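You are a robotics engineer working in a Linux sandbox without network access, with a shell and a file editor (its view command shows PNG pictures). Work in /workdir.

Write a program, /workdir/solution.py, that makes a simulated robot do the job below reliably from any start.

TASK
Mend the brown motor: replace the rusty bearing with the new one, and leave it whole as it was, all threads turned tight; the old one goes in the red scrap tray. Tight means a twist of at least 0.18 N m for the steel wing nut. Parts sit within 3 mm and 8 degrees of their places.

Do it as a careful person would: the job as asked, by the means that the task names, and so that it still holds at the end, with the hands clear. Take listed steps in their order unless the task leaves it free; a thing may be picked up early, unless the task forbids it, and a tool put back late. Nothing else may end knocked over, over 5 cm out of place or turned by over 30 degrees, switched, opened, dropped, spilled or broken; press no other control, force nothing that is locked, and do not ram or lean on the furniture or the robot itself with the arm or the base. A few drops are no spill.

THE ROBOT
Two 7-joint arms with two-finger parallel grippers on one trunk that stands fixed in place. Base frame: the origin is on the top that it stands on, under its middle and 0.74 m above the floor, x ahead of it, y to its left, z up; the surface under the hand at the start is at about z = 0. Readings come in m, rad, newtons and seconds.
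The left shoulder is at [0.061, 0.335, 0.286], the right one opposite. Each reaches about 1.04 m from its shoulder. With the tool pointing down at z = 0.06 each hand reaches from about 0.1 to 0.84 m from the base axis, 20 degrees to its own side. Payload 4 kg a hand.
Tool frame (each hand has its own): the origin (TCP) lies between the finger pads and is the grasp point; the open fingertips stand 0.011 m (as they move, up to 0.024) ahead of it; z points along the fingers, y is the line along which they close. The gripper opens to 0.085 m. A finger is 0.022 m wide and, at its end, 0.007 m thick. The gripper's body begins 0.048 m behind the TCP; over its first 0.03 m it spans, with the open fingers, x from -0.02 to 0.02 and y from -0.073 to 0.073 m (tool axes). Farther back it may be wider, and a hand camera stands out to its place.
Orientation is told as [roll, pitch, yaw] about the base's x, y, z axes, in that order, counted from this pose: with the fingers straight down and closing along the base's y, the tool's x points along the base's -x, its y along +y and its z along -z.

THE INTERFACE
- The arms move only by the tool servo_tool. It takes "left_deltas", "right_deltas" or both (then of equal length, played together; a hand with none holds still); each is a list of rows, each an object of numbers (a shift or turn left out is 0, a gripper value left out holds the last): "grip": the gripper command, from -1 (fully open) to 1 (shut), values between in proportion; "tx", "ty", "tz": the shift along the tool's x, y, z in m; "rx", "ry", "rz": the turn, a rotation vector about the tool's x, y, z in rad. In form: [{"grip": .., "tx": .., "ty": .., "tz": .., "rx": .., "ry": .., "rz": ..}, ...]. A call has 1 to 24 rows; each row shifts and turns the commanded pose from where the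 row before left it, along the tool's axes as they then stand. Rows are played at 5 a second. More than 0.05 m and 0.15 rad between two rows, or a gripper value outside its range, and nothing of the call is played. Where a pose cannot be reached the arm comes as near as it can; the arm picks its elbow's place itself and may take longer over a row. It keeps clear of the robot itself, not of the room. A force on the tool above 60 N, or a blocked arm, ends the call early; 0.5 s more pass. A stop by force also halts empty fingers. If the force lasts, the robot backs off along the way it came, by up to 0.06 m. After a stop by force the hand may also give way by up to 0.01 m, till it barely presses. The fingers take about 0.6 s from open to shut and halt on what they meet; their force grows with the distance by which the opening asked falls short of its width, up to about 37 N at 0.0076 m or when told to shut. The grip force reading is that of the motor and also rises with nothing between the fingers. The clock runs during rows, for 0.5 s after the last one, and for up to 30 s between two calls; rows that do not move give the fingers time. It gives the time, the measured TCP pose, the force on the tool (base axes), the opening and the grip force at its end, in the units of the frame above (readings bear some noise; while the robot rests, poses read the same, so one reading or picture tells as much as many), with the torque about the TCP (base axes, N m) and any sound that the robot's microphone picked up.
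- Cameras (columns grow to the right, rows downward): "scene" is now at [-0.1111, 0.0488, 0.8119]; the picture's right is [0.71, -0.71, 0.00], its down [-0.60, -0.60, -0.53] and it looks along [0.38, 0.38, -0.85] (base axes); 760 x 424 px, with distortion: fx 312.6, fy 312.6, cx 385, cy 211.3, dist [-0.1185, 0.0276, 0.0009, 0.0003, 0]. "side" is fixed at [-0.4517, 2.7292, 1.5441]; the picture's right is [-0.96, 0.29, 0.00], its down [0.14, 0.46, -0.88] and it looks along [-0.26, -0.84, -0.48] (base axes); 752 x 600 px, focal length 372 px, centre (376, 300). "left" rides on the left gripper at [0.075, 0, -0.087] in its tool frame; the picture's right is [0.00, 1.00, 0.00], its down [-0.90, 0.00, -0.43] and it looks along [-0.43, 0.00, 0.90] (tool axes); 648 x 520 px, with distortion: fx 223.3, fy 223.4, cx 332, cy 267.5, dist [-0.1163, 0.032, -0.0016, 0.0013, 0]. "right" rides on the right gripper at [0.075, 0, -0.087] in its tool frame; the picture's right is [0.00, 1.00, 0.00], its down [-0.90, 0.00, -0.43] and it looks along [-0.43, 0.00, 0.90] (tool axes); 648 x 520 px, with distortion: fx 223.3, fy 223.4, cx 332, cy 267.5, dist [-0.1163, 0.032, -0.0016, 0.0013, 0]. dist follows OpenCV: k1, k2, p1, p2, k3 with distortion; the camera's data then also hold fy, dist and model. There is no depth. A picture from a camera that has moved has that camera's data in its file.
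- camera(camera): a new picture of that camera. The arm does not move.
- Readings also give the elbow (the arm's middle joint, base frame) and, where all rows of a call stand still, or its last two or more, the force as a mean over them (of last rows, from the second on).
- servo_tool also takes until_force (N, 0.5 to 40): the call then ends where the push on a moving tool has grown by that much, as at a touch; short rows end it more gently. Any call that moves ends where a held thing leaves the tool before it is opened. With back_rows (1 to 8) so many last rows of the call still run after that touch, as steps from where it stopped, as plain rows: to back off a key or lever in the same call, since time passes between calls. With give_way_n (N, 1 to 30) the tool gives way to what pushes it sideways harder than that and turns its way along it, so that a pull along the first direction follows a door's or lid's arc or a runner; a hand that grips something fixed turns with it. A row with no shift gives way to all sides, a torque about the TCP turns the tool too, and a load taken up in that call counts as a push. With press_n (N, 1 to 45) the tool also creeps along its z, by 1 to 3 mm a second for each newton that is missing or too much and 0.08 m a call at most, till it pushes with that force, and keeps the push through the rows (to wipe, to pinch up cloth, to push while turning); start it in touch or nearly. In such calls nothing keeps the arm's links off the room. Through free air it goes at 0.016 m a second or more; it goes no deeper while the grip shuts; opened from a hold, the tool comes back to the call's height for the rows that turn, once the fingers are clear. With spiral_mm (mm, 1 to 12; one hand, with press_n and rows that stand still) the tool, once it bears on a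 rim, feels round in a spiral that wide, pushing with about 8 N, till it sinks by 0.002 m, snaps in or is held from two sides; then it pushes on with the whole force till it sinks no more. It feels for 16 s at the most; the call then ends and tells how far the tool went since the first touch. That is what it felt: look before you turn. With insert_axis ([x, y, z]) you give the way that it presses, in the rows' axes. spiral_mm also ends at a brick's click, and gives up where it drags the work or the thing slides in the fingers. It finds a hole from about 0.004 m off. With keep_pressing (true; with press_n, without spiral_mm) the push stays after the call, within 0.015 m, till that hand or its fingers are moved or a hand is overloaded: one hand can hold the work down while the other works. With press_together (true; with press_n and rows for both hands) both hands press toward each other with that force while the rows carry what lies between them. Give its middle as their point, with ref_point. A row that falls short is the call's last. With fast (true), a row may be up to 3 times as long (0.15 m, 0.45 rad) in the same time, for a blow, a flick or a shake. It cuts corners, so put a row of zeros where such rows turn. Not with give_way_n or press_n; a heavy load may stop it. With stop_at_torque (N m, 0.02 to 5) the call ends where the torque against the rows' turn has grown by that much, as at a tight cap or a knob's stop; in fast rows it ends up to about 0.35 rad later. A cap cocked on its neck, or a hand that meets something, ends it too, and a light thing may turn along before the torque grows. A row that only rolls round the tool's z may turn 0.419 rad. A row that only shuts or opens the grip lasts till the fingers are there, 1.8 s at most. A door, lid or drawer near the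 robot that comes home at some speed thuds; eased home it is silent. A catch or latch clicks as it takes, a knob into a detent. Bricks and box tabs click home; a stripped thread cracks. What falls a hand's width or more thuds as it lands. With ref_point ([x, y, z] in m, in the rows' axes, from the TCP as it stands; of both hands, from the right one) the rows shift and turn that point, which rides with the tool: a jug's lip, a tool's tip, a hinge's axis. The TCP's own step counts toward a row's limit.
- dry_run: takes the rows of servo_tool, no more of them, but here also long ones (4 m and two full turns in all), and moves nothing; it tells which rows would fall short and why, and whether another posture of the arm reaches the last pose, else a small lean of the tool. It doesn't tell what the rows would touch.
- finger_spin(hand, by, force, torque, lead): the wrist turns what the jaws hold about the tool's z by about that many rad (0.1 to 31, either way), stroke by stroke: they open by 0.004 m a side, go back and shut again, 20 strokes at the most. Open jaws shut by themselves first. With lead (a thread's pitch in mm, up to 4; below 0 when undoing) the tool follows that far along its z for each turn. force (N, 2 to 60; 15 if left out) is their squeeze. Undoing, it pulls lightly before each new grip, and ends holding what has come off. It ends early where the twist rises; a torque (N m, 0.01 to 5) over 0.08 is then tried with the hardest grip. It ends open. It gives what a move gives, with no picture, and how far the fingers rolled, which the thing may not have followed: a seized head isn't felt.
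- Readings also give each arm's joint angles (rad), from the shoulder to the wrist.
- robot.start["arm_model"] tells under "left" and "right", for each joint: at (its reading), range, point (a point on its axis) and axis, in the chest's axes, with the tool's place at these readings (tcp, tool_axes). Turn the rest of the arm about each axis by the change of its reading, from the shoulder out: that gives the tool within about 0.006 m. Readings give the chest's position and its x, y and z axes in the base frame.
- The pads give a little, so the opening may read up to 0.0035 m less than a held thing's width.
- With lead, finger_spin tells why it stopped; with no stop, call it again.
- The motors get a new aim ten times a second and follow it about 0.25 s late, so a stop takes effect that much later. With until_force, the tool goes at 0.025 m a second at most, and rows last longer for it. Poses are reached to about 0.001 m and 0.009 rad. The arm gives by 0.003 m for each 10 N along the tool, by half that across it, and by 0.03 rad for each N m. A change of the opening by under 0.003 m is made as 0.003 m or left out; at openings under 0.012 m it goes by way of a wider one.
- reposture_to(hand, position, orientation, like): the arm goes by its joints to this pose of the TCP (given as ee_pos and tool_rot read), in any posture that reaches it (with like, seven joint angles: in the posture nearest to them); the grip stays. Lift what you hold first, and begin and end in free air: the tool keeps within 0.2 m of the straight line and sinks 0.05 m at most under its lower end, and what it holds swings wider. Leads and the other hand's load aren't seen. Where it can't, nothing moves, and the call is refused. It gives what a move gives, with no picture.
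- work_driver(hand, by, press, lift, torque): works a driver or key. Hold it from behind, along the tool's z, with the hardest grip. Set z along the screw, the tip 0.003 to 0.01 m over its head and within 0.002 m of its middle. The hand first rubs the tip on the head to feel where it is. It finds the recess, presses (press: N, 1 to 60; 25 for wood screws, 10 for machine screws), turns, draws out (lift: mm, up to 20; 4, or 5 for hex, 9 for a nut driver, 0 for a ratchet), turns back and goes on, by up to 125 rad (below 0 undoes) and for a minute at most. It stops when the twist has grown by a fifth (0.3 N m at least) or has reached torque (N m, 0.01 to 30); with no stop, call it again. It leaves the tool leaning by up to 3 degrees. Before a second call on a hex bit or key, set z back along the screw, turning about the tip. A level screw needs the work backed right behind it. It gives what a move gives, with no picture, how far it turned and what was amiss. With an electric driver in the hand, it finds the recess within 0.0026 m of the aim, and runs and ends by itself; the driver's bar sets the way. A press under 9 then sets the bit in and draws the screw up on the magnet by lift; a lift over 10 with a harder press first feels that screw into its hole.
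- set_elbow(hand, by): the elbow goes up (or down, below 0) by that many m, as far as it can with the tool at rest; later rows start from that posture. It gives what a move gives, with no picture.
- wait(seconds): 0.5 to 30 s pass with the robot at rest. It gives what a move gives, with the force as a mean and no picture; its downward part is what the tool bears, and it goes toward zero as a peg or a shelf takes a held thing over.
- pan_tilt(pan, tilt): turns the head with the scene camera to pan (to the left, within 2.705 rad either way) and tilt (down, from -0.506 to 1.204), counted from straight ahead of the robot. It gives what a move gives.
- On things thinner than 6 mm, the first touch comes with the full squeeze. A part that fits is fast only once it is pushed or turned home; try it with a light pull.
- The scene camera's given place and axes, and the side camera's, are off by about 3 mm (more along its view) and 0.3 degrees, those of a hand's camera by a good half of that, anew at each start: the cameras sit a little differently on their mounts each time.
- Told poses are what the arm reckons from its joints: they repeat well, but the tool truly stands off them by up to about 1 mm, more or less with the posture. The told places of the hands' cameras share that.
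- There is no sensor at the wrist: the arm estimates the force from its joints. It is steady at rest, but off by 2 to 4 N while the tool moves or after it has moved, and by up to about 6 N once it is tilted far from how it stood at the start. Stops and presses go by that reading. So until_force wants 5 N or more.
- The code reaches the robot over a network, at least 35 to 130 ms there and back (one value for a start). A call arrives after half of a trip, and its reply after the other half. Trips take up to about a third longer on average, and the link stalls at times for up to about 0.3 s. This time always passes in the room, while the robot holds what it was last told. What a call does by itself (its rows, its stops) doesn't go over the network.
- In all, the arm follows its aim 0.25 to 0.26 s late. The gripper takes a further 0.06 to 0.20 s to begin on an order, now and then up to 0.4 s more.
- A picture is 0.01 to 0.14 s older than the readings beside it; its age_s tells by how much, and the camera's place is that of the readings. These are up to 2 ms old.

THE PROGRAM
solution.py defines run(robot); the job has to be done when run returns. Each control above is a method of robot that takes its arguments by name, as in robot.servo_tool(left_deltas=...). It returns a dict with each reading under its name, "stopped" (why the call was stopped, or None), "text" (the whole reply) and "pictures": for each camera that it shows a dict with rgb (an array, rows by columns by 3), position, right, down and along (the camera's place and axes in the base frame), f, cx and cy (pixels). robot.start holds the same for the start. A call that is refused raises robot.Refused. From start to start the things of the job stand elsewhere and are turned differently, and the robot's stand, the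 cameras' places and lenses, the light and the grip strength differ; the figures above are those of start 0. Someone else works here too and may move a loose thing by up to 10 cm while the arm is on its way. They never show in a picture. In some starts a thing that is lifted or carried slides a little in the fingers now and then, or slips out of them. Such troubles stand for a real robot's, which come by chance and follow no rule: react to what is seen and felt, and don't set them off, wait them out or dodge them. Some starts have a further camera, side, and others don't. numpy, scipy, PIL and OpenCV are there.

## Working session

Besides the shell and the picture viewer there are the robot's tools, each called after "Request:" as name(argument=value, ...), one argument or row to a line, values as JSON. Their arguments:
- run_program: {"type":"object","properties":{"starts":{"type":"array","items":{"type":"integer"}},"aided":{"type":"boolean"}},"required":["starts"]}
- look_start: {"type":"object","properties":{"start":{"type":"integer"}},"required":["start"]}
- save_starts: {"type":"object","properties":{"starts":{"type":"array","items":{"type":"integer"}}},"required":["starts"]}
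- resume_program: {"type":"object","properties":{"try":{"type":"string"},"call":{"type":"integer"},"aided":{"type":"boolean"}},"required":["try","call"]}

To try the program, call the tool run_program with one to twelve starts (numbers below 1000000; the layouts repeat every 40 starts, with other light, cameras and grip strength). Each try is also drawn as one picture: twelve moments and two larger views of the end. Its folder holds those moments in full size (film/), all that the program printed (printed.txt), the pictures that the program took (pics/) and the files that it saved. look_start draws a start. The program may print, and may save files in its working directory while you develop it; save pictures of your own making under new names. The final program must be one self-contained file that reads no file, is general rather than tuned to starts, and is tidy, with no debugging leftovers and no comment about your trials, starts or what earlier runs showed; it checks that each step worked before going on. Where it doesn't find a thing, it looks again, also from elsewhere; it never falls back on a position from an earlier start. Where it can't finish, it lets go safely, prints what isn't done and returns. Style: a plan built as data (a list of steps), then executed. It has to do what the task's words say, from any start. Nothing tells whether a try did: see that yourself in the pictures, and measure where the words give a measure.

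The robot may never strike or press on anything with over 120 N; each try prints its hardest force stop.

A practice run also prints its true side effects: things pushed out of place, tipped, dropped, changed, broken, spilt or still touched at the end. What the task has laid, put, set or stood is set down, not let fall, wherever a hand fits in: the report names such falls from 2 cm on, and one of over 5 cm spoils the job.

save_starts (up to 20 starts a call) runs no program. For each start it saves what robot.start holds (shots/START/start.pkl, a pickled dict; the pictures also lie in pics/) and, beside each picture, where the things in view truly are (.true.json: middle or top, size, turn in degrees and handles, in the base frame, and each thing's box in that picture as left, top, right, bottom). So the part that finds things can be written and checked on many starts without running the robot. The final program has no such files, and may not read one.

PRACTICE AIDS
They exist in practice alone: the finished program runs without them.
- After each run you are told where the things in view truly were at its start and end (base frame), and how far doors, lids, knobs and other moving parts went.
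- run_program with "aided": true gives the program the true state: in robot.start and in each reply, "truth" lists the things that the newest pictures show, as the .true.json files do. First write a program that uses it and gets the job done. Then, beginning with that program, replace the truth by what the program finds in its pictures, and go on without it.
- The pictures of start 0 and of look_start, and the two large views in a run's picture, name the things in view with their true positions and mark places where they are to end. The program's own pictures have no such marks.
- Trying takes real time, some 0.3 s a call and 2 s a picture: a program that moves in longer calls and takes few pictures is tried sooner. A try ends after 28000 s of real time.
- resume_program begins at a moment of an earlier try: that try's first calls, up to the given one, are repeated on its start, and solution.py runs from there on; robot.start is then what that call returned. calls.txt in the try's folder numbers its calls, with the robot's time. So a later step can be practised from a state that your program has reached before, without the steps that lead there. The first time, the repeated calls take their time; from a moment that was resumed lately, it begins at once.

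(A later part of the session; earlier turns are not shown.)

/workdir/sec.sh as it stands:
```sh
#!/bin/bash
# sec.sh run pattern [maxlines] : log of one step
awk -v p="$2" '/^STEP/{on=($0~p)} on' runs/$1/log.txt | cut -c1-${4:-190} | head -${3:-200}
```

Request:
run_program(
  starts=[3,4,5,10,12,15,16,19,20,23,28,30],
  aided=true,
)

```text
start 3: the program ran to its end; ended at 1210 s after 599 calls; force stops 0; side effects: none; picture: runs/016_start3/film.png
truly, at the start (base frame, m): new bearing middle [0.357, 0.457, 0.015], turned -147.0 degrees; motor top cover middle [0.484, 0.555, 0.072], turned -135.0 degrees; cream canopy middle [0.484, 0.555, 0.108], turned -135.0 degrees; steel wing nut middle [0.546, 0.494, 0.06], turned -135.0 degrees; steel wing nut middle [0.507, 0.639, 0.06], turned -135.0 degrees; steel wing nut middle [0.401, 0.533, 0.06], turned -135.0 degrees; red scrap tray top [0.221, 0.472, 0.013], turned -148.0 degrees; blue work t-shirt middle [0.258, 0.079, 0.044], its own corners (two of the hem, then the upper outer ends) [[0.186, 0.139, 0.003], [0.278, 0.084, 0.002], [0.113, 0.047, 0.012], [0.251, 0.169, 0.001]], the middle of its top edge [0.313, -0.021, 0.004], 12% lying open; ceiling fan motor middle [0.484, 0.555, 0.071], turned -135.0 degrees; red scrap tray middle [0.221, 0.472, 0.02], turned -148.0 degrees; ceiling fan job board middle [0.495, 0.544, 0.016], turned -135.0 degrees; bright starting coil middle [0.152, -0.11, 0.034], turned -45.0 degrees; dark running coil middle [0.103, -0.06, 0.034], turned -45.0 degrees
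truly, at the end (base frame, m): motor top cover middle [0.483, 0.554, 0.072], turned -135.0 degrees; cream canopy middle [0.483, 0.555, 0.108], turned -138.0 degrees; steel wing nut middle [0.544, 0.493, 0.06], turned 171.0 degrees; steel wing nut middle [0.505, 0.638, 0.06], turned 149.0 degrees; steel wing nut middle [0.399, 0.532, 0.06], turned 149.0 degrees; rusty bearing middle [0.223, 0.473, 0.019], turned -128.0 degrees; red scrap tray top [0.221, 0.472, 0.013], turned -148.0 degrees; ceiling fan motor middle [0.483, 0.555, 0.071], turned -135.0 degrees; ceiling fan job board middle [0.495, 0.544, 0.016], turned -135.0 degrees; blue work t-shirt middle [0.258, 0.079, 0.044], its own corners (two of the hem, then the upper outer ends) [[0.186, 0.139, 0.003], [0.278, 0.084, 0.002], [0.113, 0.047, 0.012], [0.251, 0.169, 0.001]], the middle of its top edge [0.313, -0.021, 0.004], 12% lying open; red scrap tray middle [0.221, 0.472, 0.02], turned -148.0 degrees; ceiling fan leaflet middle [0.752, 0.355, 0.133], turned -141.0 degrees; bright starting coil middle [0.152, -0.11, 0.034], turned -45.0 degrees; dark running coil middle [0.103, -0.06, 0.034], turned -45.0 degrees
put the canopy back: the fingers missed the canopy
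The motor is mended.

start 4: the program ran to its end; ended at 1206 s after 609 calls; force stops 0; side effects: none; picture: runs/016_start4/film.png
truly, at the start (base frame, m): new bearing middle [0.397, 0.454, 0.015], turned -143.0 degrees; motor top cover middle [0.484, 0.555, 0.072], turned -135.0 degrees; cream canopy middle [0.484, 0.555, 0.108], turned -135.0 degrees; steel wing nut middle [0.546, 0.494, 0.06], turned -135.0 degrees; steel wing nut middle [0.507, 0.639, 0.06], turned -135.0 degrees; steel wing nut middle [0.401, 0.533, 0.06], turned -135.0 degrees; red scrap tray top [0.226, 0.417, 0.013], turned -135.0 degrees; blue work t-shirt middle [0.258, 0.078, 0.044], its own corners (two of the hem, then the upper outer ends) [[0.186, 0.139, 0.003], [0.278, 0.084, 0.002], [0.113, 0.047, 0.012], [0.252, 0.168, 0.001]], the middle of its top edge [0.313, -0.021, 0.004], 12% lying open; ceiling fan motor middle [0.484, 0.555, 0.071], turned -135.0 degrees; ceiling fan job board middle [0.495, 0.544, 0.016], turned -135.0 degrees; red scrap tray middle [0.226, 0.417, 0.02], turned -135.0 degrees; bright starting coil middle [0.152, -0.11, 0.034], turned -45.0 degrees; dark running coil middle [0.103, -0.06, 0.034], turned -45.0 degrees; dark running coil middle [0.117, -0.145, 0.034], turned -45.0 degrees; ceiling fan leaflet middle [0.714, 0.293, 0.133], turned -145.0 degrees; bright starting coil middle [0.067, -0.095, 0.034], turned -45.0 degrees
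truly, at the end (base frame, m): motor top cover middle [0.485, 0.557, 0.072], turned -136.0 degrees; cream canopy middle [0.486, 0.556, 0.108], turned -136.0 degrees; steel wing nut middle [0.545, 0.493, 0.06], turned 168.0 degrees; steel wing nut middle [0.509, 0.639, 0.06], turned 146.0 degrees; steel wing nut middle [0.401, 0.536, 0.06], turned 138.0 degrees; rusty bearing middle [0.229, 0.418, 0.019], turned -113.0 degrees; red scrap tray top [0.227, 0.417, 0.013], turned -135.0 degrees; ceiling fan motor middle [0.485, 0.556, 0.071], turned -136.0 degrees; ceiling fan job board middle [0.496, 0.545, 0.016], turned -135.0 degrees; blue work t-shirt middle [0.258, 0.078, 0.044], its own corners (two of the hem, then the upper outer ends) [[0.186, 0.139, 0.003], [0.278, 0.084, 0.002], [0.113, 0.047, 0.012], [0.252, 0.168, 0.001]], the middle of its top edge [0.313, -0.021, 0.004], 12% lying open; red scrap tray middle [0.227, 0.417, 0.02], turned -135.0 degrees; ceiling fan leaflet middle [0.714, 0.293, 0.133], turned -145.0 degrees; bright starting coil middle [0.152, -0.11, 0.034], turned -45.0 degrees; dark running coil middle [0.103, -0.06, 0.034], turned -45.0 degrees; dark running coil middle [0.117, -0.145, 0.034], turned -45.0 degrees; bright starting coil middle [0.067, -0.095, 0.034], turned -45.0 degrees
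set the first wing nut on its stud: stopped in row 3 (left hand): the held thing left the tool; the commanded 
freeing the hand: the first wing nut slipped out
The motor is mended.

start 5: the program ran to its end; ended at 195 s after 155 calls; force stops 0; side effects: none; picture: runs/016_start5/film.png
truly, at the start (base frame, m): new bearing middle [0.324, 0.588, 0.015], turned 131.0 degrees; motor top cover middle [0.484, 0.555, 0.072], turned -135.0 degrees; cream canopy middle [0.484, 0.555, 0.108], turned -135.0 degrees; steel wing nut middle [0.546, 0.494, 0.06], turned -135.0 degrees; steel wing nut middle [0.507, 0.639, 0.06], turned -135.0 degrees; steel wing nut middle [0.401, 0.533, 0.06], turned -135.0 degrees; red scrap tray top [0.318, 0.408, 0.013], turned 65.0 degrees; blue work t-shirt middle [0.258, 0.078, 0.044], its own corners (two of the hem, then the upper outer ends) [[0.186, 0.139, 0.003], [0.278, 0.084, 0.002], [0.113, 0.047, 0.012], [0.252, 0.168, 0.001]], the middle of its top edge [0.313, -0.021, 0.004], 12% lying open; ceiling fan motor middle [0.484, 0.555, 0.071], turned -135.0 degrees; red scrap tray middle [0.318, 0.408, 0.02], turned 65.0 degrees; ceiling fan job board middle [0.495, 0.544, 0.016], turned -135.0 degrees; bright starting coil middle [0.152, -0.11, 0.034], turned -45.0 degrees; ceiling fan leaflet middle [0.729, 0.337, 0.133], turned -138.0 degrees; dark running coil middle [0.103, -0.06, 0.034], turned -45.0 degrees
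truly, at the end (base frame, m): new bearing middle [0.324, 0.589, 0.015], turned 131.0 degrees; motor top cover middle [0.484, 0.558, 0.072], turned -134.0 degrees; cream canopy middle [0.661, 0.581, 0.021], turned -135.0 degrees; steel wing nut middle [0.546, 0.497, 0.06], turned -134.0 degrees; steel wing nut middle [0.506, 0.641, 0.06], turned -134.0 degrees; steel wing nut middle [0.401, 0.534, 0.06], turned -134.0 degrees; red scrap tray top [0.317, 0.408, 0.013], turned 65.0 degrees; ceiling fan motor middle [0.485, 0.557, 0.071], turned -134.0 degrees; ceiling fan job board middle [0.495, 0.544, 0.016], turned -135.0 degrees; blue work t-shirt middle [0.258, 0.078, 0.044], its own corners (two of the hem, then the upper outer ends) [[0.186, 0.139, 0.003], [0.278, 0.084, 0.002], [0.113, 0.047, 0.012], [0.252, 0.168, 0.001]], the middle of its top edge [0.313, -0.021, 0.004], 12% lying open; red scrap tray middle [0.317, 0.408, 0.02], turned 65.0 degrees; ceiling fan leaflet middle [0.729, 0.337, 0.133], turned -138.0 degrees; bright starting coil middle [0.152, -0.11, 0.034], turned -45.0 degrees; dark running coil middle [0.103, -0.06, 0.034], turned -45.0 degrees
take the first wing nut off: stopped in row 4 (left hand): the held thing left the tool; the commanded pose is
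freeing the hand: the first wing nut slipped out
take the first wing nut off: the fingers missed the first wing nut
take the first wing nut off: the fingers missed the first wing nut
take the first wing nut off: the fingers missed the first wing nut
take the first wing nut off: the fingers missed the first wing nut
Not done: take the first wing nut off; take the second wing nut off; take the third wing nut off; look for roo

start 10: the program ran to its end; ended at 1274 s after 642 calls; force stops 0; side effects: none; picture: runs/016_start10/film.png
truly, at the start (base frame, m): new bearing middle [0.265, 0.575, 0.01], turned -75.0 degrees; motor top cover middle [0.484, 0.555, 0.072], turned -135.0 degrees; cream canopy middle [0.484, 0.555, 0.108], turned -135.0 degrees; steel wing nut middle [0.546, 0.494, 0.06], turned -135.0 degrees; steel wing nut middle [0.507, 0.639, 0.06], turned -135.0 degrees; steel wing nut middle [0.401, 0.533, 0.06], turned -135.0 degrees; red scrap tray top [0.226, 0.417, 0.013], turned -135.0 degrees; blue work t-shirt middle [0.258, 0.078, 0.044], its own corners (two of the hem, then the upper outer ends) [[0.186, 0.139, 0.003], [0.278, 0.084, 0.002], [0.113, 0.047, 0.012], [0.252, 0.168, 0.001]], the middle of its top edge [0.313, -0.021, 0.004], 12% lying open; ceiling fan motor middle [0.484, 0.555, 0.071], turned -135.0 degrees; ceiling fan job board middle [0.495, 0.544, 0.016], turned -135.0 degrees; bright starting coil middle [0.152, -0.11, 0.034], turned -45.0 degrees; red scrap tray middle [0.226, 0.417, 0.02], turned -135.0 degrees; dark running coil middle [0.103, -0.06, 0.034], turned -45.0 degrees; dark running coil middle [0.117, -0.145, 0.034], turned -45.0 degrees; ceiling fan leaflet middle [0.685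, 0.3, 0.133], turned -131.0 degrees
truly, at the end (base frame, m): new bearing middle [0.485, 0.556, 0.074], turned -84.0 degrees; motor top cover middle [0.484, 0.556, 0.072], turned -136.0 degrees; cream canopy middle [0.485, 0.556, 0.108], turned -136.0 degrees; steel wing nut middle [0.546, 0.494, 0.06], turned 120.0 degrees; steel wing nut middle [0.508, 0.639, 0.06], turned 106.0 degrees; steel wing nut middle [0.401, 0.534, 0.06], turned 110.0 degrees; rusty bearing middle [0.23, 0.419, 0.019], turned -118.0 degrees; red scrap tray top [0.227, 0.417, 0.013], turned -135.0 degrees; ceiling fan motor middle [0.485, 0.556, 0.071], turned -135.0 degrees; ceiling fan job board middle [0.495, 0.545, 0.016], turned -135.0 degrees; blue work t-shirt middle [0.258, 0.078, 0.044], its own corners (two of the hem, then the upper outer ends) [[0.186, 0.139, 0.003], [0.278, 0.084, 0.002], [0.113, 0.047, 0.012], [0.252, 0.168, 0.001]], the middle of its top edge [0.313, -0.021, 0.004], 12% lying open; ceiling fan leaflet middle [0.685, 0.3, 0.133], turned -131.0 degrees; bright starting coil middle [0.152, -0.11, 0.034], turned -45.0 degrees; red scrap tray middle [0.227, 0.417, 0.02], turned -135.0 degrees; dark running coil middle [0.103, -0.06, 0.034], turned -45.0 degrees; dark running coil middle [0.117, -0.145, 0.034], turned -45.0 degrees
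The motor is mended.

start 12: the program ran to its end; ended at 1220 s after 603 calls; force stops 0; side effects: none; picture: runs/016_start12/film.png
truly, at the start (base frame, m): new bearing middle [0.298, 0.536, 0.019], turned 25.0 degrees; motor top cover middle [0.484, 0.555, 0.072], turned -135.0 degrees; cream canopy middle [0.484, 0.555, 0.108], turned -135.0 degrees; steel wing nut middle [0.546, 0.494, 0.06], turned -135.0 degrees; steel wing nut middle [0.507, 0.639, 0.06], turned -135.0 degrees; steel wing nut middle [0.401, 0.533, 0.06], turned -135.0 degrees; red scrap tray top [0.226, 0.417, 0.013], turned -135.0 degrees; blue work t-shirt middle [0.258, 0.078, 0.044], its own corners (two of the hem, then the upper outer ends) [[0.186, 0.139, 0.003], [0.278, 0.084, 0.002], [0.113, 0.047, 0.012], [0.252, 0.168, 0.001]], the middle of its top edge [0.313, -0.021, 0.004], 12% lying open; bright starting coil middle [0.152, -0.11, 0.034], turned -45.0 degrees; ceiling fan motor middle [0.484, 0.555, 0.071], turned -135.0 degrees; dark running coil middle [0.103, -0.06, 0.034], turned -45.0 degrees; dark running coil middle [0.117, -0.145, 0.034], turned -45.0 degrees; ceiling fan job board middle [0.495, 0.544, 0.016], turned -135.0 degrees; red scrap tray middle [0.226, 0.417, 0.02], turned -135.0 degrees
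truly, at the end (base frame, m): motor top cover middle [0.483, 0.554, 0.072], turned -135.0 degrees; cream canopy middle [0.483, 0.554, 0.108], turned -137.0 degrees; steel wing nut middle [0.543, 0.493, 0.06], turned 120.0 degrees; steel wing nut middle [0.505, 0.638, 0.06], turned 119.0 degrees; steel wing nut middle [0.399, 0.532, 0.06], turned 128.0 degrees; rusty bearing middle [0.23, 0.421, 0.019], turned -115.0 degrees; red scrap tray top [0.226, 0.417, 0.013], turned -135.0 degrees; ceiling fan motor middle [0.483, 0.554, 0.071], turned -135.0 degrees; ceiling fan job board middle [0.495, 0.544, 0.016], turned -135.0 degrees; blue work t-shirt middle [0.258, 0.078, 0.044], its own corners (two of the hem, then the upper outer ends) [[0.186, 0.139, 0.003], [0.278, 0.084, 0.002], [0.113, 0.047, 0.012], [0.252, 0.168, 0.001]], the middle of its top edge [0.313, -0.021, 0.004], 12% lying open; bright starting coil middle [0.152, -0.11, 0.034], turned -45.0 degrees; red scrap tray middle [0.226, 0.417, 0.02], turned -135.0 degrees; dark running coil middle [0.103, -0.06, 0.034], turned -45.0 degrees; ceiling fan leaflet middle [0.719, 0.286, 0.133], turned -128.0 degrees; dark running coil middle [0.117, -0.145, 0.034], turned -45.0 degrees; bright starting coil middle [0.067, -0.095, 0.034], turned -45.0 degrees
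The motor is mended.

start 15: the program ran to its end; ended at 249 s after 147 calls; force stops 5, the hardest at 64 N; side effects: wc motor was pushed out of place; picture: runs/016_start15/film.png
truly, at the start (base frame, m): new bearing middle [0.554, 0.414, 0.015], turned 85.0 degrees; motor top cover middle [0.449, 0.52, 0.072], turned -135.0 degrees; cream canopy middle [0.449, 0.52, 0.108], turned -135.0 degrees; steel wing nut middle [0.51, 0.458, 0.06], turned -135.0 degrees; steel wing nut middle [0.472, 0.603, 0.06], turned -135.0 degrees; steel wing nut middle [0.366, 0.497, 0.06], turned -135.0 degrees; red scrap tray top [0.29, 0.366, 0.013], turned -133.0 degrees; blue work t-shirt middle [0.222, 0.043, 0.044], its own corners (two of the hem, then the upper outer ends) [[0.151, 0.104, 0.003], [0.243, 0.049, 0.002], [0.077, 0.012, 0.012], [0.216, 0.133, 0.001]], the middle of its top edge [0.277, -0.056, 0.004], 12% lying open; ceiling fan motor middle [0.449, 0.52, 0.071], turned -135.0 degrees; ceiling fan job board middle [0.46, 0.509, 0.016], turned -135.0 degrees; bright starting coil middle [0.117, -0.145, 0.034], turned -45.0 degrees; red scrap tray middle [0.29, 0.366, 0.02], turned -133.0 degrees; dark running coil middle [0.081, -0.18, 0.034], turned -45.0 degrees; ceiling fan leaflet middle [0.681, 0.281, 0.133], turned -140.0 degrees
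truly, at the end (base frame, m): new bearing middle [0.554, 0.414, 0.015], turned 85.0 degrees; motor top cover middle [0.434, 0.4, 0.085], turned -59.0 degrees; cream canopy middle [0.604, 0.56, 0.021], turned -135.0 degrees; steel wing nut middle [0.509, 0.444, 0.094], turned -58.0 degrees; steel wing nut middle [0.665, 0.62, 0.018], turned 180.0 degrees; steel wing nut middle [0.436, 0.322, 0.046], turned -130.0 degrees; rusty bearing middle [0.434, 0.4, 0.086], turned -54.0 degrees; red scrap tray top [0.29, 0.366, 0.013], turned -133.0 degrees; ceiling fan motor middle [0.434, 0.401, 0.084], turned -59.0 degrees; red scrap tray middle [0.29, 0.366, 0.02], turned -133.0 degrees; ceiling fan job board middle [0.46, 0.509, 0.016], turned -135.0 degrees; ceiling fan leaflet middle [0.681, 0.281, 0.133], turned -140.0 degrees; blue work t-shirt middle [0.222, 0.043, 0.044], its own corners (two of the hem, then the upper outer ends) [[0.151, 0.104, 0.003], [0.243, 0.049, 0.002], [0.077, 0.012, 0.012], [0.216, 0.133, 0.001]], the middle of its top edge [0.277, -0.056, 0.004], 12% lying open; bright starting coil middle [0.117, -0.145, 0.034], turned -45.0 degrees; dark running coil middle [0.081, -0.18, 0.034], turned -45.0 degrees
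take the second wing nut off: the second wing nut does not come to rest on its spot
freeing the hand: stopped in row 2 (left hand): the force on the tool passed its limit at 60 N (the readings a
freeing the hand: stopped in row 4 (left hand): the force on the tool passed its limit at 60 N (the readings a
freeing the hand: the second wing nut does not come to rest on its spot
freeing the hand: the second wing nut does not come to rest on its spot
freeing the hand: the second wing nut does not come to rest on its spot
Not done: take the second wing nut off; take the third wing nut off; look for room for the cover; take the cov
193, in run
    job.withdraw()
    ~~~~~~~~~~~~^^
  File "solution.py", line 1138, in withdraw
    self.hand.rise_to(SURVEY_HEIGHT)
    ~~~~~~~~~~~~~~~~~^^^^^^^^^^^^^^^
  File "solution.py", line 528, in rise_to
    self.go(self.rows_to_height(z, step))
    ~~~~~~~^^^^^^^^^^^^^^^^^^^^^^^^^^^^^^
  File "solution.py", line 509, in go
    raise Setback(self.reading["stopped"])
<run_path>.Setback: stopped in row 4 (left hand): the held thing left the tool; the commanded pose is now the measured one

start 16: the program ran to its end; ended at 1261 s after 625 calls; force stops 0; side effects: none; picture: runs/016_start16/film.png
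truly, at the start (base frame, m): new bearing middle [0.295, 0.59, 0.013], turned -171.0 degrees; motor top cover middle [0.484, 0.555, 0.072], turned -135.0 degrees; cream canopy middle [0.484, 0.555, 0.108], turned -135.0 degrees; steel wing nut middle [0.546, 0.494, 0.06], turned -135.0 degrees; steel wing nut middle [0.507, 0.639, 0.06], turned -135.0 degrees; steel wing nut middle [0.401, 0.533, 0.06], turned -135.0 degrees; red scrap tray top [0.306, 0.404, 0.013], turned -151.0 degrees; blue work t-shirt middle [0.258, 0.078, 0.044], its own corners (two of the hem, then the upper outer ends) [[0.186, 0.139, 0.003], [0.278, 0.084, 0.002], [0.113, 0.047, 0.012], [0.252, 0.168, 0.001]], the middle of its top edge [0.313, -0.021, 0.004], 12% lying open; ceiling fan motor middle [0.484, 0.555, 0.071], turned -135.0 degrees; bright starting coil middle [0.152, -0.11, 0.034], turned -45.0 degrees; red scrap tray middle [0.306, 0.404, 0.02], turned -151.0 degrees; dark running coil middle [0.103, -0.06, 0.034], turned -45.0 degrees; ceiling fan job board middle [0.495, 0.544, 0.016], turned -135.0 degrees; dark running coil middle [0.117, -0.145, 0.034], turned -45.0 degrees
truly, at the end (base frame, m): new bearing middle [0.482, 0.555, 0.074], turned -176.0 degrees; motor top cover middle [0.482, 0.555, 0.072], turned -136.0 degrees; cream canopy middle [0.483, 0.555, 0.108], turned -134.0 degrees; steel wing nut middle [0.542, 0.493, 0.06], turned 151.0 degrees; steel wing nut middle [0.506, 0.638, 0.06], turned 145.0 degrees; steel wing nut middle [0.398, 0.534, 0.06], turned 167.0 degrees; rusty bearing middle [0.311, 0.407, 0.019], turned -141.0 degrees; red scrap tray top [0.305, 0.405, 0.013], turned -151.0 degrees; ceiling fan motor middle [0.482, 0.555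, 0.071], turned -136.0 degrees; ceiling fan job board middle [0.495, 0.545, 0.016], turned -135.0 degrees; blue work t-shirt middle [0.258, 0.078, 0.044], its own corners (two of the hem, then the upper outer ends) [[0.186, 0.139, 0.003], [0.278, 0.084, 0.002], [0.113, 0.047, 0.012], [0.252, 0.168, 0.001]], the middle of its top edge [0.313, -0.021, 0.004], 12% lying open; red scrap tray middle [0.305, 0.405, 0.02], turned -151.0 degrees; ceiling fan leaflet middle [0.713, 0.324, 0.133], turned -129.0 degrees; bright starting coil middle [0.152, -0.11, 0.034], turned -45.0 degrees; dark running coil middle [0.103, -0.06, 0.034], turned -45.0 degrees; dark running coil middle [0.117, -0.145, 0.034], turned -45.0 degrees
The motor is mended.

start 19: the program ran to its end; ended at 323 s after 194 calls; force stops 0; side effects: none; picture: runs/016_start19/film.png
truly, at the start (base frame, m): new bearing middle [0.374, 0.675, 0.012], turned 29.0 degrees; motor top cover middle [0.484, 0.555, 0.072], turned -135.0 degrees; cream canopy middle [0.484, 0.555, 0.108], turned -135.0 degrees; steel wing nut middle [0.546, 0.494, 0.06], turned -135.0 degrees; steel wing nut middle [0.507, 0.639, 0.06], turned -135.0 degrees; steel wing nut middle [0.401, 0.533, 0.06], turned -135.0 degrees; red scrap tray top [0.238, 0.424, 0.013], turned -154.0 degrees; blue work t-shirt middle [0.258, 0.078, 0.044], its own corners (two of the hem, then the upper outer ends) [[0.186, 0.139, 0.003], [0.278, 0.084, 0.002], [0.113, 0.047, 0.012], [0.252, 0.168, 0.001]], the middle of its top edge [0.313, -0.021, 0.004], 12% lying open; ceiling fan motor middle [0.484, 0.555, 0.071], turned -135.0 degrees; red scrap tray middle [0.238, 0.424, 0.02], turned -154.0 degrees; bright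 starting coil middle [0.152, -0.11, 0.034], turned -45.0 degrees; dark running coil middle [0.103, -0.06, 0.034], turned -45.0 degrees; ceiling fan job board middle [0.495, 0.544, 0.016], turned -135.0 degrees; dark running coil middle [0.117, -0.145, 0.034], turned -45.0 degrees
truly, at the end (base frame, m): new bearing middle [0.374, 0.676, 0.011], turned 29.0 degrees; motor top cover middle [0.484, 0.556, 0.072], turned -136.0 degrees; cream canopy middle [0.628, 0.661, 0.021], turned -135.0 degrees; steel wing nut middle [0.544, 0.493, 0.06], turned -136.0 degrees; steel wing nut middle [0.548, 0.709, 0.018], turned -169.0 degrees; steel wing nut middle [0.4, 0.535, 0.06], turned -134.0 degrees; rusty bearing middle [0.484, 0.556, 0.074], turned -132.0 degrees; red scrap tray top [0.239, 0.424, 0.013], turned -154.0 degrees; ceiling fan motor middle [0.485, 0.556, 0.071], turned -136.0 degrees; ceiling fan job board middle [0.495, 0.544, 0.016], turned -135.0 degrees; red scrap tray middle [0.239, 0.424, 0.02], turned -154.0 degrees; blue work t-shirt middle [0.258, 0.078, 0.044], its own corners (two of the hem, then the upper outer ends) [[0.186, 0.139, 0.003], [0.278, 0.084, 0.002], [0.113, 0.047, 0.012], [0.252, 0.168, 0.001]], the middle of its top edge [0.313, -0.021, 0.004], 12% lying open; bright starting coil middle [0.152, -0.11, 0.034], turned -45.0 degrees; dark running coil middle [0.103, -0.06, 0.034], turned -45.0 degrees; dark running coil middle [0.117, -0.145, 0.034], turned -45.0 degrees; ceiling fan leaflet middle [0.757, 0.329, 0.133], turned -140.0 degrees
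take the second wing nut off: stopped in row 3 (left hand): the held thing left the tool; the commanded pose i
freeing the hand: the second wing nut slipped out
take the second wing nut off: the fingers missed the second wing nut
take the second wing nut off: the fingers missed the second wing nut
take the second wing nut off: the fingers missed the second wing nut
take the second wing nut off: the fingers missed the second wing nut
Not done: take the second wing nut off; take the third wing nut off; look for room for the cover; take the cov

start 20: the program ran to its end; ended at 1475 s after 773 calls; force stops 0; side effects: none; picture: runs/016_start20/film.png
truly, at the start (base frame, m): new bearing middle [0.303, 0.613, 0.01], turned 113.0 degrees; motor top cover middle [0.484, 0.555, 0.072], turned -135.0 degrees; cream canopy middle [0.484, 0.555, 0.108], turned -135.0 degrees; steel wing nut middle [0.546, 0.494, 0.06], turned -135.0 degrees; steel wing nut middle [0.507, 0.639, 0.06], turned -135.0 degrees; steel wing nut middle [0.401, 0.533, 0.06], turned -135.0 degrees; red scrap tray top [0.226, 0.417, 0.013], turned -135.0 degrees; ceiling fan motor middle [0.484, 0.555, 0.071], turned -135.0 degrees; blue work t-shirt middle [0.258, 0.078, 0.044], its own corners (two of the hem, then the upper outer ends) [[0.186, 0.139, 0.003], [0.278, 0.084, 0.002], [0.113, 0.047, 0.012], [0.252, 0.168, 0.001]], the middle of its top edge [0.313, -0.021, 0.004], 12% lying open; ceiling fan job board middle [0.495, 0.544, 0.016], turned -135.0 degrees; red scrap tray middle [0.226, 0.417, 0.02], turned -135.0 degrees; bright starting coil middle [0.152, -0.11, 0.034], turned -45.0 degrees; dark running coil middle [0.103, -0.06, 0.034], turned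 -45.0 degrees; dark running coil middle [0.117, -0.145, 0.034], turned -45.0 degrees
truly, at the end (base frame, m): new bearing middle [0.483, 0.556, 0.074], turned 109.0 degrees; motor top cover middle [0.483, 0.557, 0.072], turned -136.0 degrees; cream canopy middle [0.482, 0.555, 0.108], turned -135.0 degrees; steel wing nut middle [0.543, 0.493, 0.06], turned 92.0 degrees; steel wing nut middle [0.507, 0.639, 0.06], turned 98.0 degrees; steel wing nut middle [0.399, 0.535, 0.06], turned 94.0 degrees; rusty bearing middle [0.228, 0.419, 0.019], turned -104.0 degrees; red scrap tray top [0.226, 0.417, 0.013], turned -135.0 degrees; ceiling fan motor middle [0.483, 0.556, 0.071], turned -136.0 degrees; ceiling fan job board middle [0.495, 0.545, 0.016], turned -135.0 degrees; blue work t-shirt middle [0.258, 0.078, 0.044], its own corners (two of the hem, then the upper outer ends) [[0.186, 0.139, 0.003], [0.278, 0.084, 0.002], [0.113, 0.047, 0.012], [0.252, 0.168, 0.001]], the middle of its top edge [0.313, -0.021, 0.004], 12% lying open; ceiling fan leaflet middle [0.708, 0.317, 0.133], turned -129.0 degrees; red scrap tray middle [0.226, 0.417, 0.02], turned -135.0 degrees; bright starting coil middle [0.152, -0.11, 0.034], turned -45.0 degrees; dark running coil middle [0.103, -0.06, 0.034], turned -45.0 degrees; dark running coil middle [0.117, -0.145, 0.034], turned -45.0 degrees
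set the first wing nut on its stud: the first wing nut is not to be found
The motor is mended.

start 23: the program ran to its end; ended at 1281 s after 642 calls; force stops 0; side effects: none; picture: runs/016_start23/film.png
truly, at the start (base frame, m): new bearing middle [0.468, 0.734, 0.015], turned -118.0 degrees; motor top cover middle [0.52, 0.59, 0.072], turned -135.0 degrees; cream canopy middle [0.52, 0.59, 0.108], turned -135.0 degrees; steel wing nut middle [0.581, 0.529, 0.06], turned -135.0 degrees; steel wing nut middle [0.542, 0.674, 0.06], turned -135.0 degrees; steel wing nut middle [0.436, 0.568, 0.06], turned -135.0 degrees; red scrap tray top [0.262, 0.452, 0.013], turned -135.0 degrees; ceiling fan motor middle [0.52, 0.59, 0.071], turned -135.0 degrees; blue work t-shirt middle [0.293, 0.114, 0.044], its own corners (two of the hem, then the upper outer ends) [[0.222, 0.174, 0.003], [0.313, 0.119, 0.002], [0.148, 0.083, 0.012], [0.287, 0.204, 0.001]], the middle of its top edge [0.348, 0.014, 0.004], 12% lying open; red scrap tray middle [0.262, 0.452, 0.02], turned -135.0 degrees; ceiling fan job board middle [0.53, 0.58, 0.016], turned -135.0 degrees; bright starting coil middle [0.187, -0.074, 0.034], turned -45.0 degrees; dark running coil middle [0.138, -0.025, 0.034], turned -45.0 degrees; dark running coil middle [0.152, -0.11, 0.034], turned -45.0 degrees; ceiling fan leaflet middle [0.767, 0.393, 0.133], turned -134.0 degrees; bright starting coil middle [0.103, -0.06, 0.034], turned -45.0 degrees
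truly, at the end (base frame, m): new bearing middle [0.518, 0.59, 0.074], turned -119.0 degrees; motor top cover middle [0.518, 0.59, 0.072], turned -136.0 degrees; cream canopy middle [0.519, 0.59, 0.108], turned -136.0 degrees; steel wing nut middle [0.578, 0.527, 0.06], turned 112.0 degrees; steel wing nut middle [0.542, 0.673, 0.06], turned 108.0 degrees; steel wing nut middle [0.434, 0.569, 0.06], turned 119.0 degrees; rusty bearing middle [0.266, 0.454, 0.019], turned -113.0 degrees; red scrap tray top [0.262, 0.453, 0.013], turned -135.0 degrees; ceiling fan motor middle [0.518, 0.59, 0.071], turned -136.0 degrees; ceiling fan job board middle [0.53, 0.58, 0.016], turned -135.0 degrees; blue work t-shirt middle [0.293, 0.114, 0.044], its own corners (two of the hem, then the upper outer ends) [[0.222, 0.174, 0.003], [0.313, 0.119, 0.002], [0.148, 0.083, 0.012], [0.287, 0.204, 0.001]], the middle of its top edge [0.348, 0.014, 0.004], 12% lying open; ceiling fan leaflet middle [0.767, 0.393, 0.133], turned -134.0 degrees; red scrap tray middle [0.262, 0.453, 0.02], turned -135.0 degrees; bright starting coil middle [0.187, -0.074, 0.034], turned -45.0 degrees; dark running coil middle [0.138, -0.025, 0.034], turned -45.0 degrees; dark running coil middle [0.152, -0.11, 0.034], turned -45.0 degrees
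lay the rusty bearing in the red tray: stopped in row 7 (left hand): the held thing left the tool; the command
freeing the hand: the rusty bearing slipped out
The motor is mended.

start 28: the program ran to its end; ended at 1282 s after 660 calls; force stops 0; side effects: none; picture: runs/016_start28/film.png
truly, at the start (base frame, m): new bearing middle [0.322, 0.632, 0.01], turned 155.0 degrees; motor top cover middle [0.484, 0.555, 0.072], turned -135.0 degrees; cream canopy middle [0.484, 0.555, 0.108], turned -135.0 degrees; steel wing nut middle [0.546, 0.494, 0.06], turned -135.0 degrees; steel wing nut middle [0.507, 0.639, 0.06], turned -135.0 degrees; steel wing nut middle [0.401, 0.533, 0.06], turned -135.0 degrees; red scrap tray top [0.226, 0.417, 0.013], turned -135.0 degrees; blue work t-shirt middle [0.258, 0.079, 0.044], its own corners (two of the hem, then the upper outer ends) [[0.186, 0.139, 0.003], [0.278, 0.084, 0.002], [0.113, 0.047, 0.012], [0.251, 0.169, 0.001]], the middle of its top edge [0.313, -0.021, 0.004], 12% lying open; ceiling fan motor middle [0.484, 0.555, 0.071], turned -135.0 degrees; ceiling fan job board middle [0.495, 0.544, 0.016], turned -135.0 degrees; bright starting coil middle [0.152, -0.11, 0.034], turned -45.0 degrees; dark running coil middle [0.103, -0.06, 0.034], turned -45.0 degrees; red scrap tray middle [0.226, 0.417, 0.02], turned -135.0 degrees; dark running coil middle [0.117, -0.145, 0.034], turned -45.0 degrees; bright starting coil middle [0.067, -0.095, 0.034], turned -45.0 degrees; ceiling fan leaflet middle [0.721, 0.354, 0.133], turned -136.0 degrees
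truly, at the end (base frame, m): new bearing middle [0.481, 0.555, 0.074], turned 159.0 degrees; motor top cover middle [0.481, 0.554, 0.072], turned -137.0 degrees; cream canopy middle [0.481, 0.554, 0.108], turned -136.0 degrees; steel wing nut middle [0.54, 0.492, 0.06], turned 126.0 degrees; steel wing nut middle [0.506, 0.638, 0.06], turned 129.0 degrees; steel wing nut middle [0.397, 0.535, 0.06], turned 128.0 degrees; rusty bearing middle [0.23, 0.417, 0.019], turned -117.0 degrees; red scrap tray top [0.226, 0.417, 0.013], turned -135.0 degrees; ceiling fan motor middle [0.481, 0.555, 0.071], turned -137.0 degrees; ceiling fan job board middle [0.494, 0.544, 0.016], turned -135.0 degrees; blue work t-shirt middle [0.258, 0.079, 0.044], its own corners (two of the hem, then the upper outer ends) [[0.186, 0.139, 0.003], [0.278, 0.084, 0.002], [0.113, 0.047, 0.012], [0.251, 0.169, 0.001]], the middle of its top edge [0.313, -0.021, 0.004], 12% lying open; ceiling fan leaflet middle [0.721, 0.354, 0.133], turned -136.0 degrees; bright starting coil middle [0.152, -0.11, 0.034], turned -45.0 degrees; dark running coil middle [0.103, -0.06, 0.034], turned -45.0 degrees; red scrap tray middle [0.226, 0.417, 0.02], turned -135.0 degrees; dark running coil middle [0.117, -0.145, 0.034], turned -45.0 degrees
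fit the new bearing: stopped in row 6 (left hand): the held thing left the tool; the commanded pose is now the
freeing the hand: the new bearing slipped out
put the cover back: the fingers met something beside the cover
The motor is mended.

start 30: the program ran to its end; ended at 254 s after 154 calls; force stops 0; side effects: wc motor was pushed out of place; picture: runs/016_start30/film.png
truly, at the start (base frame, m): new bearing middle [0.392, 0.686, 0.013], turned 175.0 degrees; motor top cover middle [0.484, 0.555, 0.072], turned -135.0 degrees; cream canopy middle [0.484, 0.555, 0.108], turned -135.0 degrees; steel wing nut middle [0.546, 0.494, 0.06], turned -135.0 degrees; steel wing nut middle [0.507, 0.639, 0.06], turned -135.0 degrees; steel wing nut middle [0.401, 0.533, 0.06], turned -135.0 degrees; red scrap tray top [0.214, 0.453, 0.013], turned -30.0 degrees; blue work t-shirt middle [0.258, 0.078, 0.044], its own corners (two of the hem, then the upper outer ends) [[0.186, 0.139, 0.003], [0.278, 0.084, 0.002], [0.113, 0.047, 0.012], [0.252, 0.168, 0.001]], the middle of its top edge [0.313, -0.021, 0.004], 12% lying open; ceiling fan motor middle [0.484, 0.555, 0.071], turned -135.0 degrees; red scrap tray middle [0.214, 0.453, 0.02], turned -30.0 degrees; ceiling fan job board middle [0.495, 0.544, 0.016], turned -135.0 degrees; bright starting coil middle [0.152, -0.11, 0.034], turned -45.0 degrees; dark running coil middle [0.103, -0.06, 0.034], turned -45.0 degrees; dark running coil middle [0.117, -0.145, 0.034], turned -45.0 degrees; bright starting coil middle [0.067, -0.095, 0.034], turned -45.0 degrees
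truly, at the end (base frame, m): new bearing middle [0.389, 0.687, 0.013], turned 173.0 degrees; motor top cover middle [0.462, 0.548, 0.085], turned -156.0 degrees; cream canopy middle [0.601, 0.694, 0.021], turned -135.0 degrees; steel wing nut middle [0.494, 0.468, 0.07], turned -156.0 degrees; steel wing nut middle [0.513, 0.714, 0.018], turned 173.0 degrees; steel wing nut middle [0.376, 0.557, 0.093], turned 173.0 degrees; red scrap tray top [0.213, 0.452, 0.013], turned -30.0 degrees; ceiling fan motor middle [0.462, 0.548, 0.084], turned -156.0 degrees; ceiling fan job board middle [0.494, 0.544, 0.016], turned -135.0 degrees; blue work t-shirt middle [0.258, 0.078, 0.044], its own corners (two of the hem, then the upper outer ends) [[0.186, 0.139, 0.003], [0.278, 0.084, 0.002], [0.113, 0.047, 0.012], [0.252, 0.168, 0.001]], the middle of its top edge [0.313, -0.021, 0.004], 12% lying open; red scrap tray middle [0.213, 0.452, 0.02], turned -30.0 degrees; bright starting coil middle [0.152, -0.11, 0.034], turned -45.0 degrees; dark running coil middle [0.103, -0.06, 0.034], turned -45.0 degrees; ceiling fan leaflet middle [0.684, 0.301, 0.133], turned -133.0 degrees; dark running coil middle [0.117, -0.145, 0.034], turned -45.0 degrees; bright starting coil middle [0.067, -0.095, 0.034], turned -45.0 degrees
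take the second wing nut off: the second wing nut slipped out
take the second wing nut off: the motor is not to be seen where it was
take the second wing nut off: the motor is not to be seen where it was
take the second wing nut off: the motor is not to be seen where it was
take the second wing nut off: the motor is not to be seen where it was
Not done: take the second wing nut off; take the third wing nut off; look for room for the cover; take the cov
```

```bash
cd /workdir
for s in 15 30; do echo == $s; ./sec.sh 016_start$s 'second wing nut off' 60 200 | grep -v "^ =best\|PIC\|>settle" | sed -n '8,48p'; done
```

```text
== 15
  #110 204s 4r  [291.0 509.2 175.0] r0,1,2.990 F2,-0,-1 M-0.05 o23.5  
  #113 207s 5r  [360.1 497.6 175.3] r0,1,2.990 F-2,-2,1 M0.00 o23.5  
 =fit_edges (v18 v19) . P([364.9 496.7 51.0] t0.0@0 s0.37) 3 -> P([364.7 497.0 50.6] t0.0@0 s0.59)
 >locate second wing nut
  #116 211s 6r  [290.9 508.0 175.1] r0,1,2.990 F1,-2,-1 M-0.06 o23.5  
  #119 214s 5r  [360.5 497.3 174.7] r0,1,2.990 F0,-0,-1 M-0.06 o23.5  
 =fit_edges (v20 v21) . P([364.8 496.7 51.0] t0.0@0 s0.36) 3 -> P([364.7 497.0 50.8] t0.0@0 s0.57)
  #122 217s 6r  [291.0 507.8 175.1] r0,1,2.990 F2,-2,0 M0.02 o23.5  
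 =fit_edges (v22) . P([364.9 497.0 50.8] t0.0@0 s0.38) 2 36 -> P([364.6 497.0 50.8] t0.0@0 s0.47)
 =wing_angle v22 [364.6 497.0 50.8] -> 0.8000
 >close_on second wing nut P([364.6 497.0 50.8] t0.0@0 s0.47) -2.3416
  #125 219s 1r  [290.9 507.8 175.0] r0,1,2.990 F2,-2,0 M0.03 o23.5  
  #126 221s 4r  [290.5 508.2 175.0] r4,2,-2.335 F1,-1,-2 M0.01 o23.5  
  #127 222s 6r  [365.1 497.1 102.5] r2,0,-2.339 F-1,-1,-0 M0.02 o23.5  
  #128 224s 7r until_=8 [364.7 497.2 77.6] r2,0,-2.339 F-0,-1,0 M-0.04 o23.5  
  #129 225s 1r  [364.9 496.9 77.5] r2,0,-2.339 F1,-2,-0 M-0.06 o12.9  
 =free_spot cover -> [522.7 730.6 9.0]
 =free_spot second wing nut (([522.7 730.6 9.0] 0.0960)) -> [428.7 348.6 9.0]
 >lay_down [428.7 348.6 9.0] -3.2930
  #130 227s 3r  [367.4 499.2 97.4] r0,9,-2.340 F9,2,-18 M-0.09 o13.3   T:motcov[453.0 521.0 79.0]t8y-135 rel[85.6 21.8 -18.4] stenut[512.0 459.0 61.0]t8y-135 rel[144.6 -40.2 -36.4] stenut[368.0 499.0 
  #131 228s 4r  [365.9 498.7 98.2] r-5,-1,3.006 F5,2,-15 M0.21 o12.2  
  #132 231s 13r  [423.8 350.7 75.7] r-66,14,3.014 F-11,2,34 M1.09 o21.8   T:motcov[428.0 433.0 94.0]t17y-57 rel[4.2 82.3 18.3] stenut[501.0 480.0 101.0]t17y-57 rel[77.2 129.3 25.3] stenut[433.0 353.0 
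  #133 232s 19r until_=6 [423.9 351.3 80.1] r-91,19,3.030 F-3,-2,12 M0.30 o20.7 TOUCH  T:motcov[428.0 436.0 94.0]t13y-57 rel[4.1 84.7 13.9] stenut[502.0 483.0 97.0]t13y-57 rel[78.1 131.7 16.9] stenut[
!! take the second wing nut off: the second wing nut does not come to rest on its spot
 >recover 
 =free_spot cover -> [522.7 730.6 9.0]
 =free_spot second wing nut (([522.7 730.6 9.0] 0.0960)) -> [428.7 348.6 9.0]
 >lay_down [428.7 348.6 9.0] -3.2930
  #135 235s 4r  [425.1 349.6 81.3] r-65,7,3.019 F-2,-6,8 M0.12 o20.7 stopped in row 2 (left hand): the force on the tool passed its limit at 60 N (the readings ['stops so far: 1, the hardest at 60 N']
!! freeing the hand: stopped in row 2 (left hand): the force on the tool passed its limit at 60 N (the readings are from after the stop); the commanded pose is now the measured one
 >recover 
 =free_spot cover -> [522.7 730.6 9.0]
 =free_spot second wing nut (([522.7 730.6 9.0] 0.0960)) -> [428.7 348.6 9.0]
== 30
  #110 205s 4r  [326.2 531.1 175.4] r0,-4,-3.136 F0,-1,-1 M0.09 o23.7  
  #113 208s 5r  [395.4 530.4 174.8] r0,-4,-3.136 F-1,-2,-0 M0.10 o23.7  
 =fit_edges (v18 v19) . P([400.8 531.2 51.0] t0.0@0 s0.35) 3 -> P([400.7 531.3 50.6] t0.0@0 s0.58)
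 >locate second wing nut
  #116 211s 5r  [325.9 530.3 175.3] r0,-4,-3.136 F0,-0,-2 M0.02 o23.7  
  #119 214s 6r  [396.3 531.1 175.1] r0,-4,-3.136 F-1,-0,-2 M0.05 o23.7  
 =fit_edges (v20 v21) . P([401.1 531.2 52.0] t0.0@0 s0.34) 3 -> P([400.8 531.3 51.4] t0.0@0 s0.58)
  #122 217s 6r  [326.4 530.7 175.8] r0,-4,-3.136 F-0,-2,-1 M-0.06 o23.7  
 =fit_edges (v22) . P([401.0 531.3 51.4] t0.0@0 s0.37) 2 36 -> P([400.9 531.4 51.4] t0.0@0 s0.49)
 =wing_angle v22 [400.9 531.4 51.4] -> 0.8000
 >close_on second wing nut P([400.9 531.4 51.4] t0.0@0 s0.49) -2.3416
  #125 219s 1r  [326.4 530.7 175.7] r0,-4,-3.135 F-0,-2,-1 M-0.06 o23.7  
  #126 221s 3r  [326.3 530.7 175.3] r-3,-5,-2.342 F0,-1,-1 M0.11 o23.7  
  #127 222s 6r  [400.7 531.2 102.7] r-4,-5,-2.344 F0,-1,-0 M0.02 o23.7  
  #128 224s 7r until_=8 [400.4 531.8 78.0] r-4,-5,-2.344 F0,-1,0 M0.01 o23.7  
  #129 225s 1r  [400.6 531.7 78.2] r-4,-5,-2.344 F0,-2,0 M0.02 o12.9  
 =free_spot cover -> [368.5 362.5 9.0]
 =free_spot second wing nut (([368.5 362.5 9.0] 0.0960)) -> [338.5 552.5 9.0]
 >lay_down [338.5 552.5 9.0] -3.1350
  #130 227s 3r  [404.5 532.5 97.1] r-3,4,-2.346 F11,2,-19 M-0.25 o13.2   T:motcov[489.0 556.0 79.0]t7y-135 rel[84.5 23.5 -18.1] stenut[549.0 494.0 61.0]t7y-135 rel[144.5 -38.5 -36.1] stenut[405.0 533.
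  #131 228s 3r  [401.9 532.3 96.9] r-9,-4,-3.121 F4,2,-15 M0.36 o12.3   T:stenut[404.0 533.0 76.0]t6y-157 rel[2.1 0.7 -20.9]
  #132 230s 8r  [337.1 549.7 62.3] r7,0,-3.142 F1,-5,4 M-0.01 o5.7   T:newbea[390.0 687.0 13.0]t28y174 rel[52.9 137.3 -49.3] motcov[415.0 536.0 91.0]t32y-154 rel[77.9 -13.7 28.7] stenut[453.0 458.0 89
  #133 232s 0r second=1.5 [337.1 549.7 62.3] r7,0,-3.142 F0,-5,4 M0.01 o5.7   T:ceimot[415.0 536.0 90.0]t32y-155 rel[77.9 -13.7 27.7]
!! take the second wing nut off: the second wing nut slipped out
 >recover 
  #135 235s 1r  [337.4 549.6 63.4] r5,0,-3.140 F-0,-1,2 M-0.04 o18.0   T:motcov[423.0 538.0 93.0]t24y-155 rel[85.6 -11.6 29.6] stenut[461.0 460.0 88.0]t24y-155 rel[123.6 -89.6 24.6] stenut[349.0 550.0
  #136 237s 6r  [337.2 552.3 172.8] r5,0,-3.140 F0,-0,-2 M0.01 o18.0   T:motcov[462.0 548.0 85.0]t15y-156 rel[124.8 -4.3 -87.8] stenut[494.0 468.0 70.0]t15y-156 rel[156.8 -84.3 -102.8] stenut[376.0 55
  #137 238s 6r  [410.0 553.4 173.9] r7,-2,-3.140 F-1,-0,-2 M0.08 o18.0  
 =fit_edges (v23) . P([464.2 545.1 48.0] t0.0@0 s0.17) 2 -> P([463.3 544.2 48.0] t0.0@0 s0.13)
!! take the second wing nut off: the motor is not to be seen where it was
 >recover 
```

```bash
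cd /workdir && ./sec.sh 016_start5 'first wing nut off' 75 200 | grep -v "^ =best\|PIC\|>settle" | sed -n '4,66p'
```

```text
  #59 83s 6r  [431.6 629.6 175.2] r-4,-2,-3.018 F-0,3,-1 M0.03 o75.2  
 =fit_edges (v15) . P([506.7 638.9 51.0] t0.0@0 s0.40) 2 36 -> P([506.8 639.0 51.0] t0.0@0 s0.44)
 >locate first wing nut
  #62 86s 4r  [431.7 629.6 175.2] r-4,-2,-3.018 F-0,2,-1 M0.04 o75.2  
  #65 89s 6r  [502.7 638.3 175.1] r-2,-2,-3.018 F0,0,-0 M-0.05 o75.2  
 =fit_edges (v16 v17) . P([506.8 638.7 52.0] t0.0@0 s0.36) 3 -> P([507.0 638.9 51.8] t0.0@0 s0.57)
 >locate first wing nut
  #68 92s 6r  [433.4 629.4 175.4] r-4,-2,-3.018 F0,1,0 M0.09 o75.2  
  #71 95s 5r  [502.0 638.5 174.9] r-4,-2,-3.018 F-1,1,-0 M0.00 o75.2  
 =fit_edges (v18 v19) . P([506.8 638.9 51.0] t0.0@0 s0.35) 3 -> P([506.8 639.0 51.2] t0.0@0 s0.57)
  #74 98s 6r  [432.8 629.3 175.0] r-4,-2,-3.018 F-0,-0,-1 M0.02 o75.2  
 =fit_edges (v20) . P([506.8 639.0 51.2] t0.0@0 s0.39) 2 36 -> P([506.9 639.1 51.2] t0.0@0 s0.47)
 =wing_angle v20 [506.9 639.1 51.2] -> 0.8000
 >close_on first wing nut P([506.9 639.1 51.2] t0.0@0 s0.47) -2.3416
  #77 101s 1r  [432.8 629.3 175.0] r-4,-2,-3.018 F-0,-0,-1 M0.03 o24.4  
  #78 102s 3r  [433.3 629.8 175.5] r3,2,-2.335 F0,-1,1 M0.05 o24.4  
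  #79 104s 6r  [506.6 638.7 103.8] r2,2,-2.337 F0,-0,-2 M0.11 o24.4  
  #80 106s 7r until_=8 [506.9 639.0 78.3] r2,2,-2.337 F-1,1,-0 M0.20 o24.4  
  #81 107s 1r  [506.9 638.9 78.3] r4,2,-2.345 F-1,1,0 M0.07 o12.9  
 =free_spot cover -> [588.7 739.1 9.0]
 =free_spot first wing nut (([588.7 739.1 9.0] 0.0960)) -> [440.7 381.1 9.0]
 >lay_down [440.7 381.1 9.0] -3.0140
  #82 109s 4r  [507.1 639.1 123.4] r0,3,-2.344 F1,1,-1 M-0.01 o0.0 stopped in row 4 (left hand): the held thing left the tool; the commanded pose is now the   T:motcov[484.0 557.0 72.0]t0y-134 rel[-23
!! take the first wing nut off: stopped in row 4 (left hand): the held thing left the tool; the commanded pose is now the measured one
 >recover 
  #84 112s 0r second=1.5 [507.1 639.1 123.3] r0,2,-2.344 F0,1,-0 M0.02 o0.0  
!! freeing the hand: the first wing nut slipped out
 >recover 
  #86 114s 1r  [507.1 639.1 123.2] r0,2,-2.344 F0,1,-0 M0.02 o12.0  
  #87 115s 3r  [506.9 639.0 175.3] r0,2,-2.344 F0,0,-2 M-0.09 o12.0  
  #88 116s 3r  [507.1 639.1 175.4] r-4,3,-3.018 F-0,1,-1 M-0.01 o12.0  
  #89 118s 7r  [409.5 546.0 175.0] r-4,3,-3.016 F1,0,-1 M-0.11 o12.0  
 =fit_edges (v21) . P([484.5 558.4 48.0] t0.0@0 s0.77) 2 -> P([484.7 558.0 48.0] t0.0@0 s0.99)
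  #92 121s 6r  [432.4 631.9 174.8] r-4,3,-3.016 F1,0,-3 M0.07 o12.0  
 =fit_edges (v22) . P([505.9 641.5 57.0] t0.0@0 s0.40) 2 36 -> P([506.1 641.7 57.0] t0.0@0 s0.58)
 =wing_angle v22 [506.1 641.7 57.0] -> 0.8000
 >close_on first wing nut P([506.1 641.7 57.0] t0.0@0 s0.58) -2.3416
  #95 124s 1r  [432.5 631.8 174.8] r-4,3,-3.016 F0,0,-3 M0.08 o23.9  
  #96 125s 3r  [432.8 632.0 175.4] r2,2,-2.344 F-1,2,-2 M-0.04 o23.9  
  #97 126s 6r  [506.0 642.0 109.2] r2,2,-2.342 F-1,-0,-1 M0.06 o23.9  
  #98 128s 6r until_=8 [506.3 642.2 84.4] r2,2,-2.342 F1,-1,-3 M0.15 o23.9  
  #99 129s 1r  [506.5 642.1 84.5] r0,2,-2.342 F1,-1,-2 M0.12 o5.5  
  #100 131s 1r  [506.5 642.1 84.4] r0,2,-2.342 F1,-1,-3 M0.12 o23.9  
!! take the first wing nut off: the fingers missed the first wing nut
 >recover 
  #102 133s 1r  [506.5 642.1 84.4] r0,2,-2.342 F1,-1,-3 M0.13 o36.1  
```

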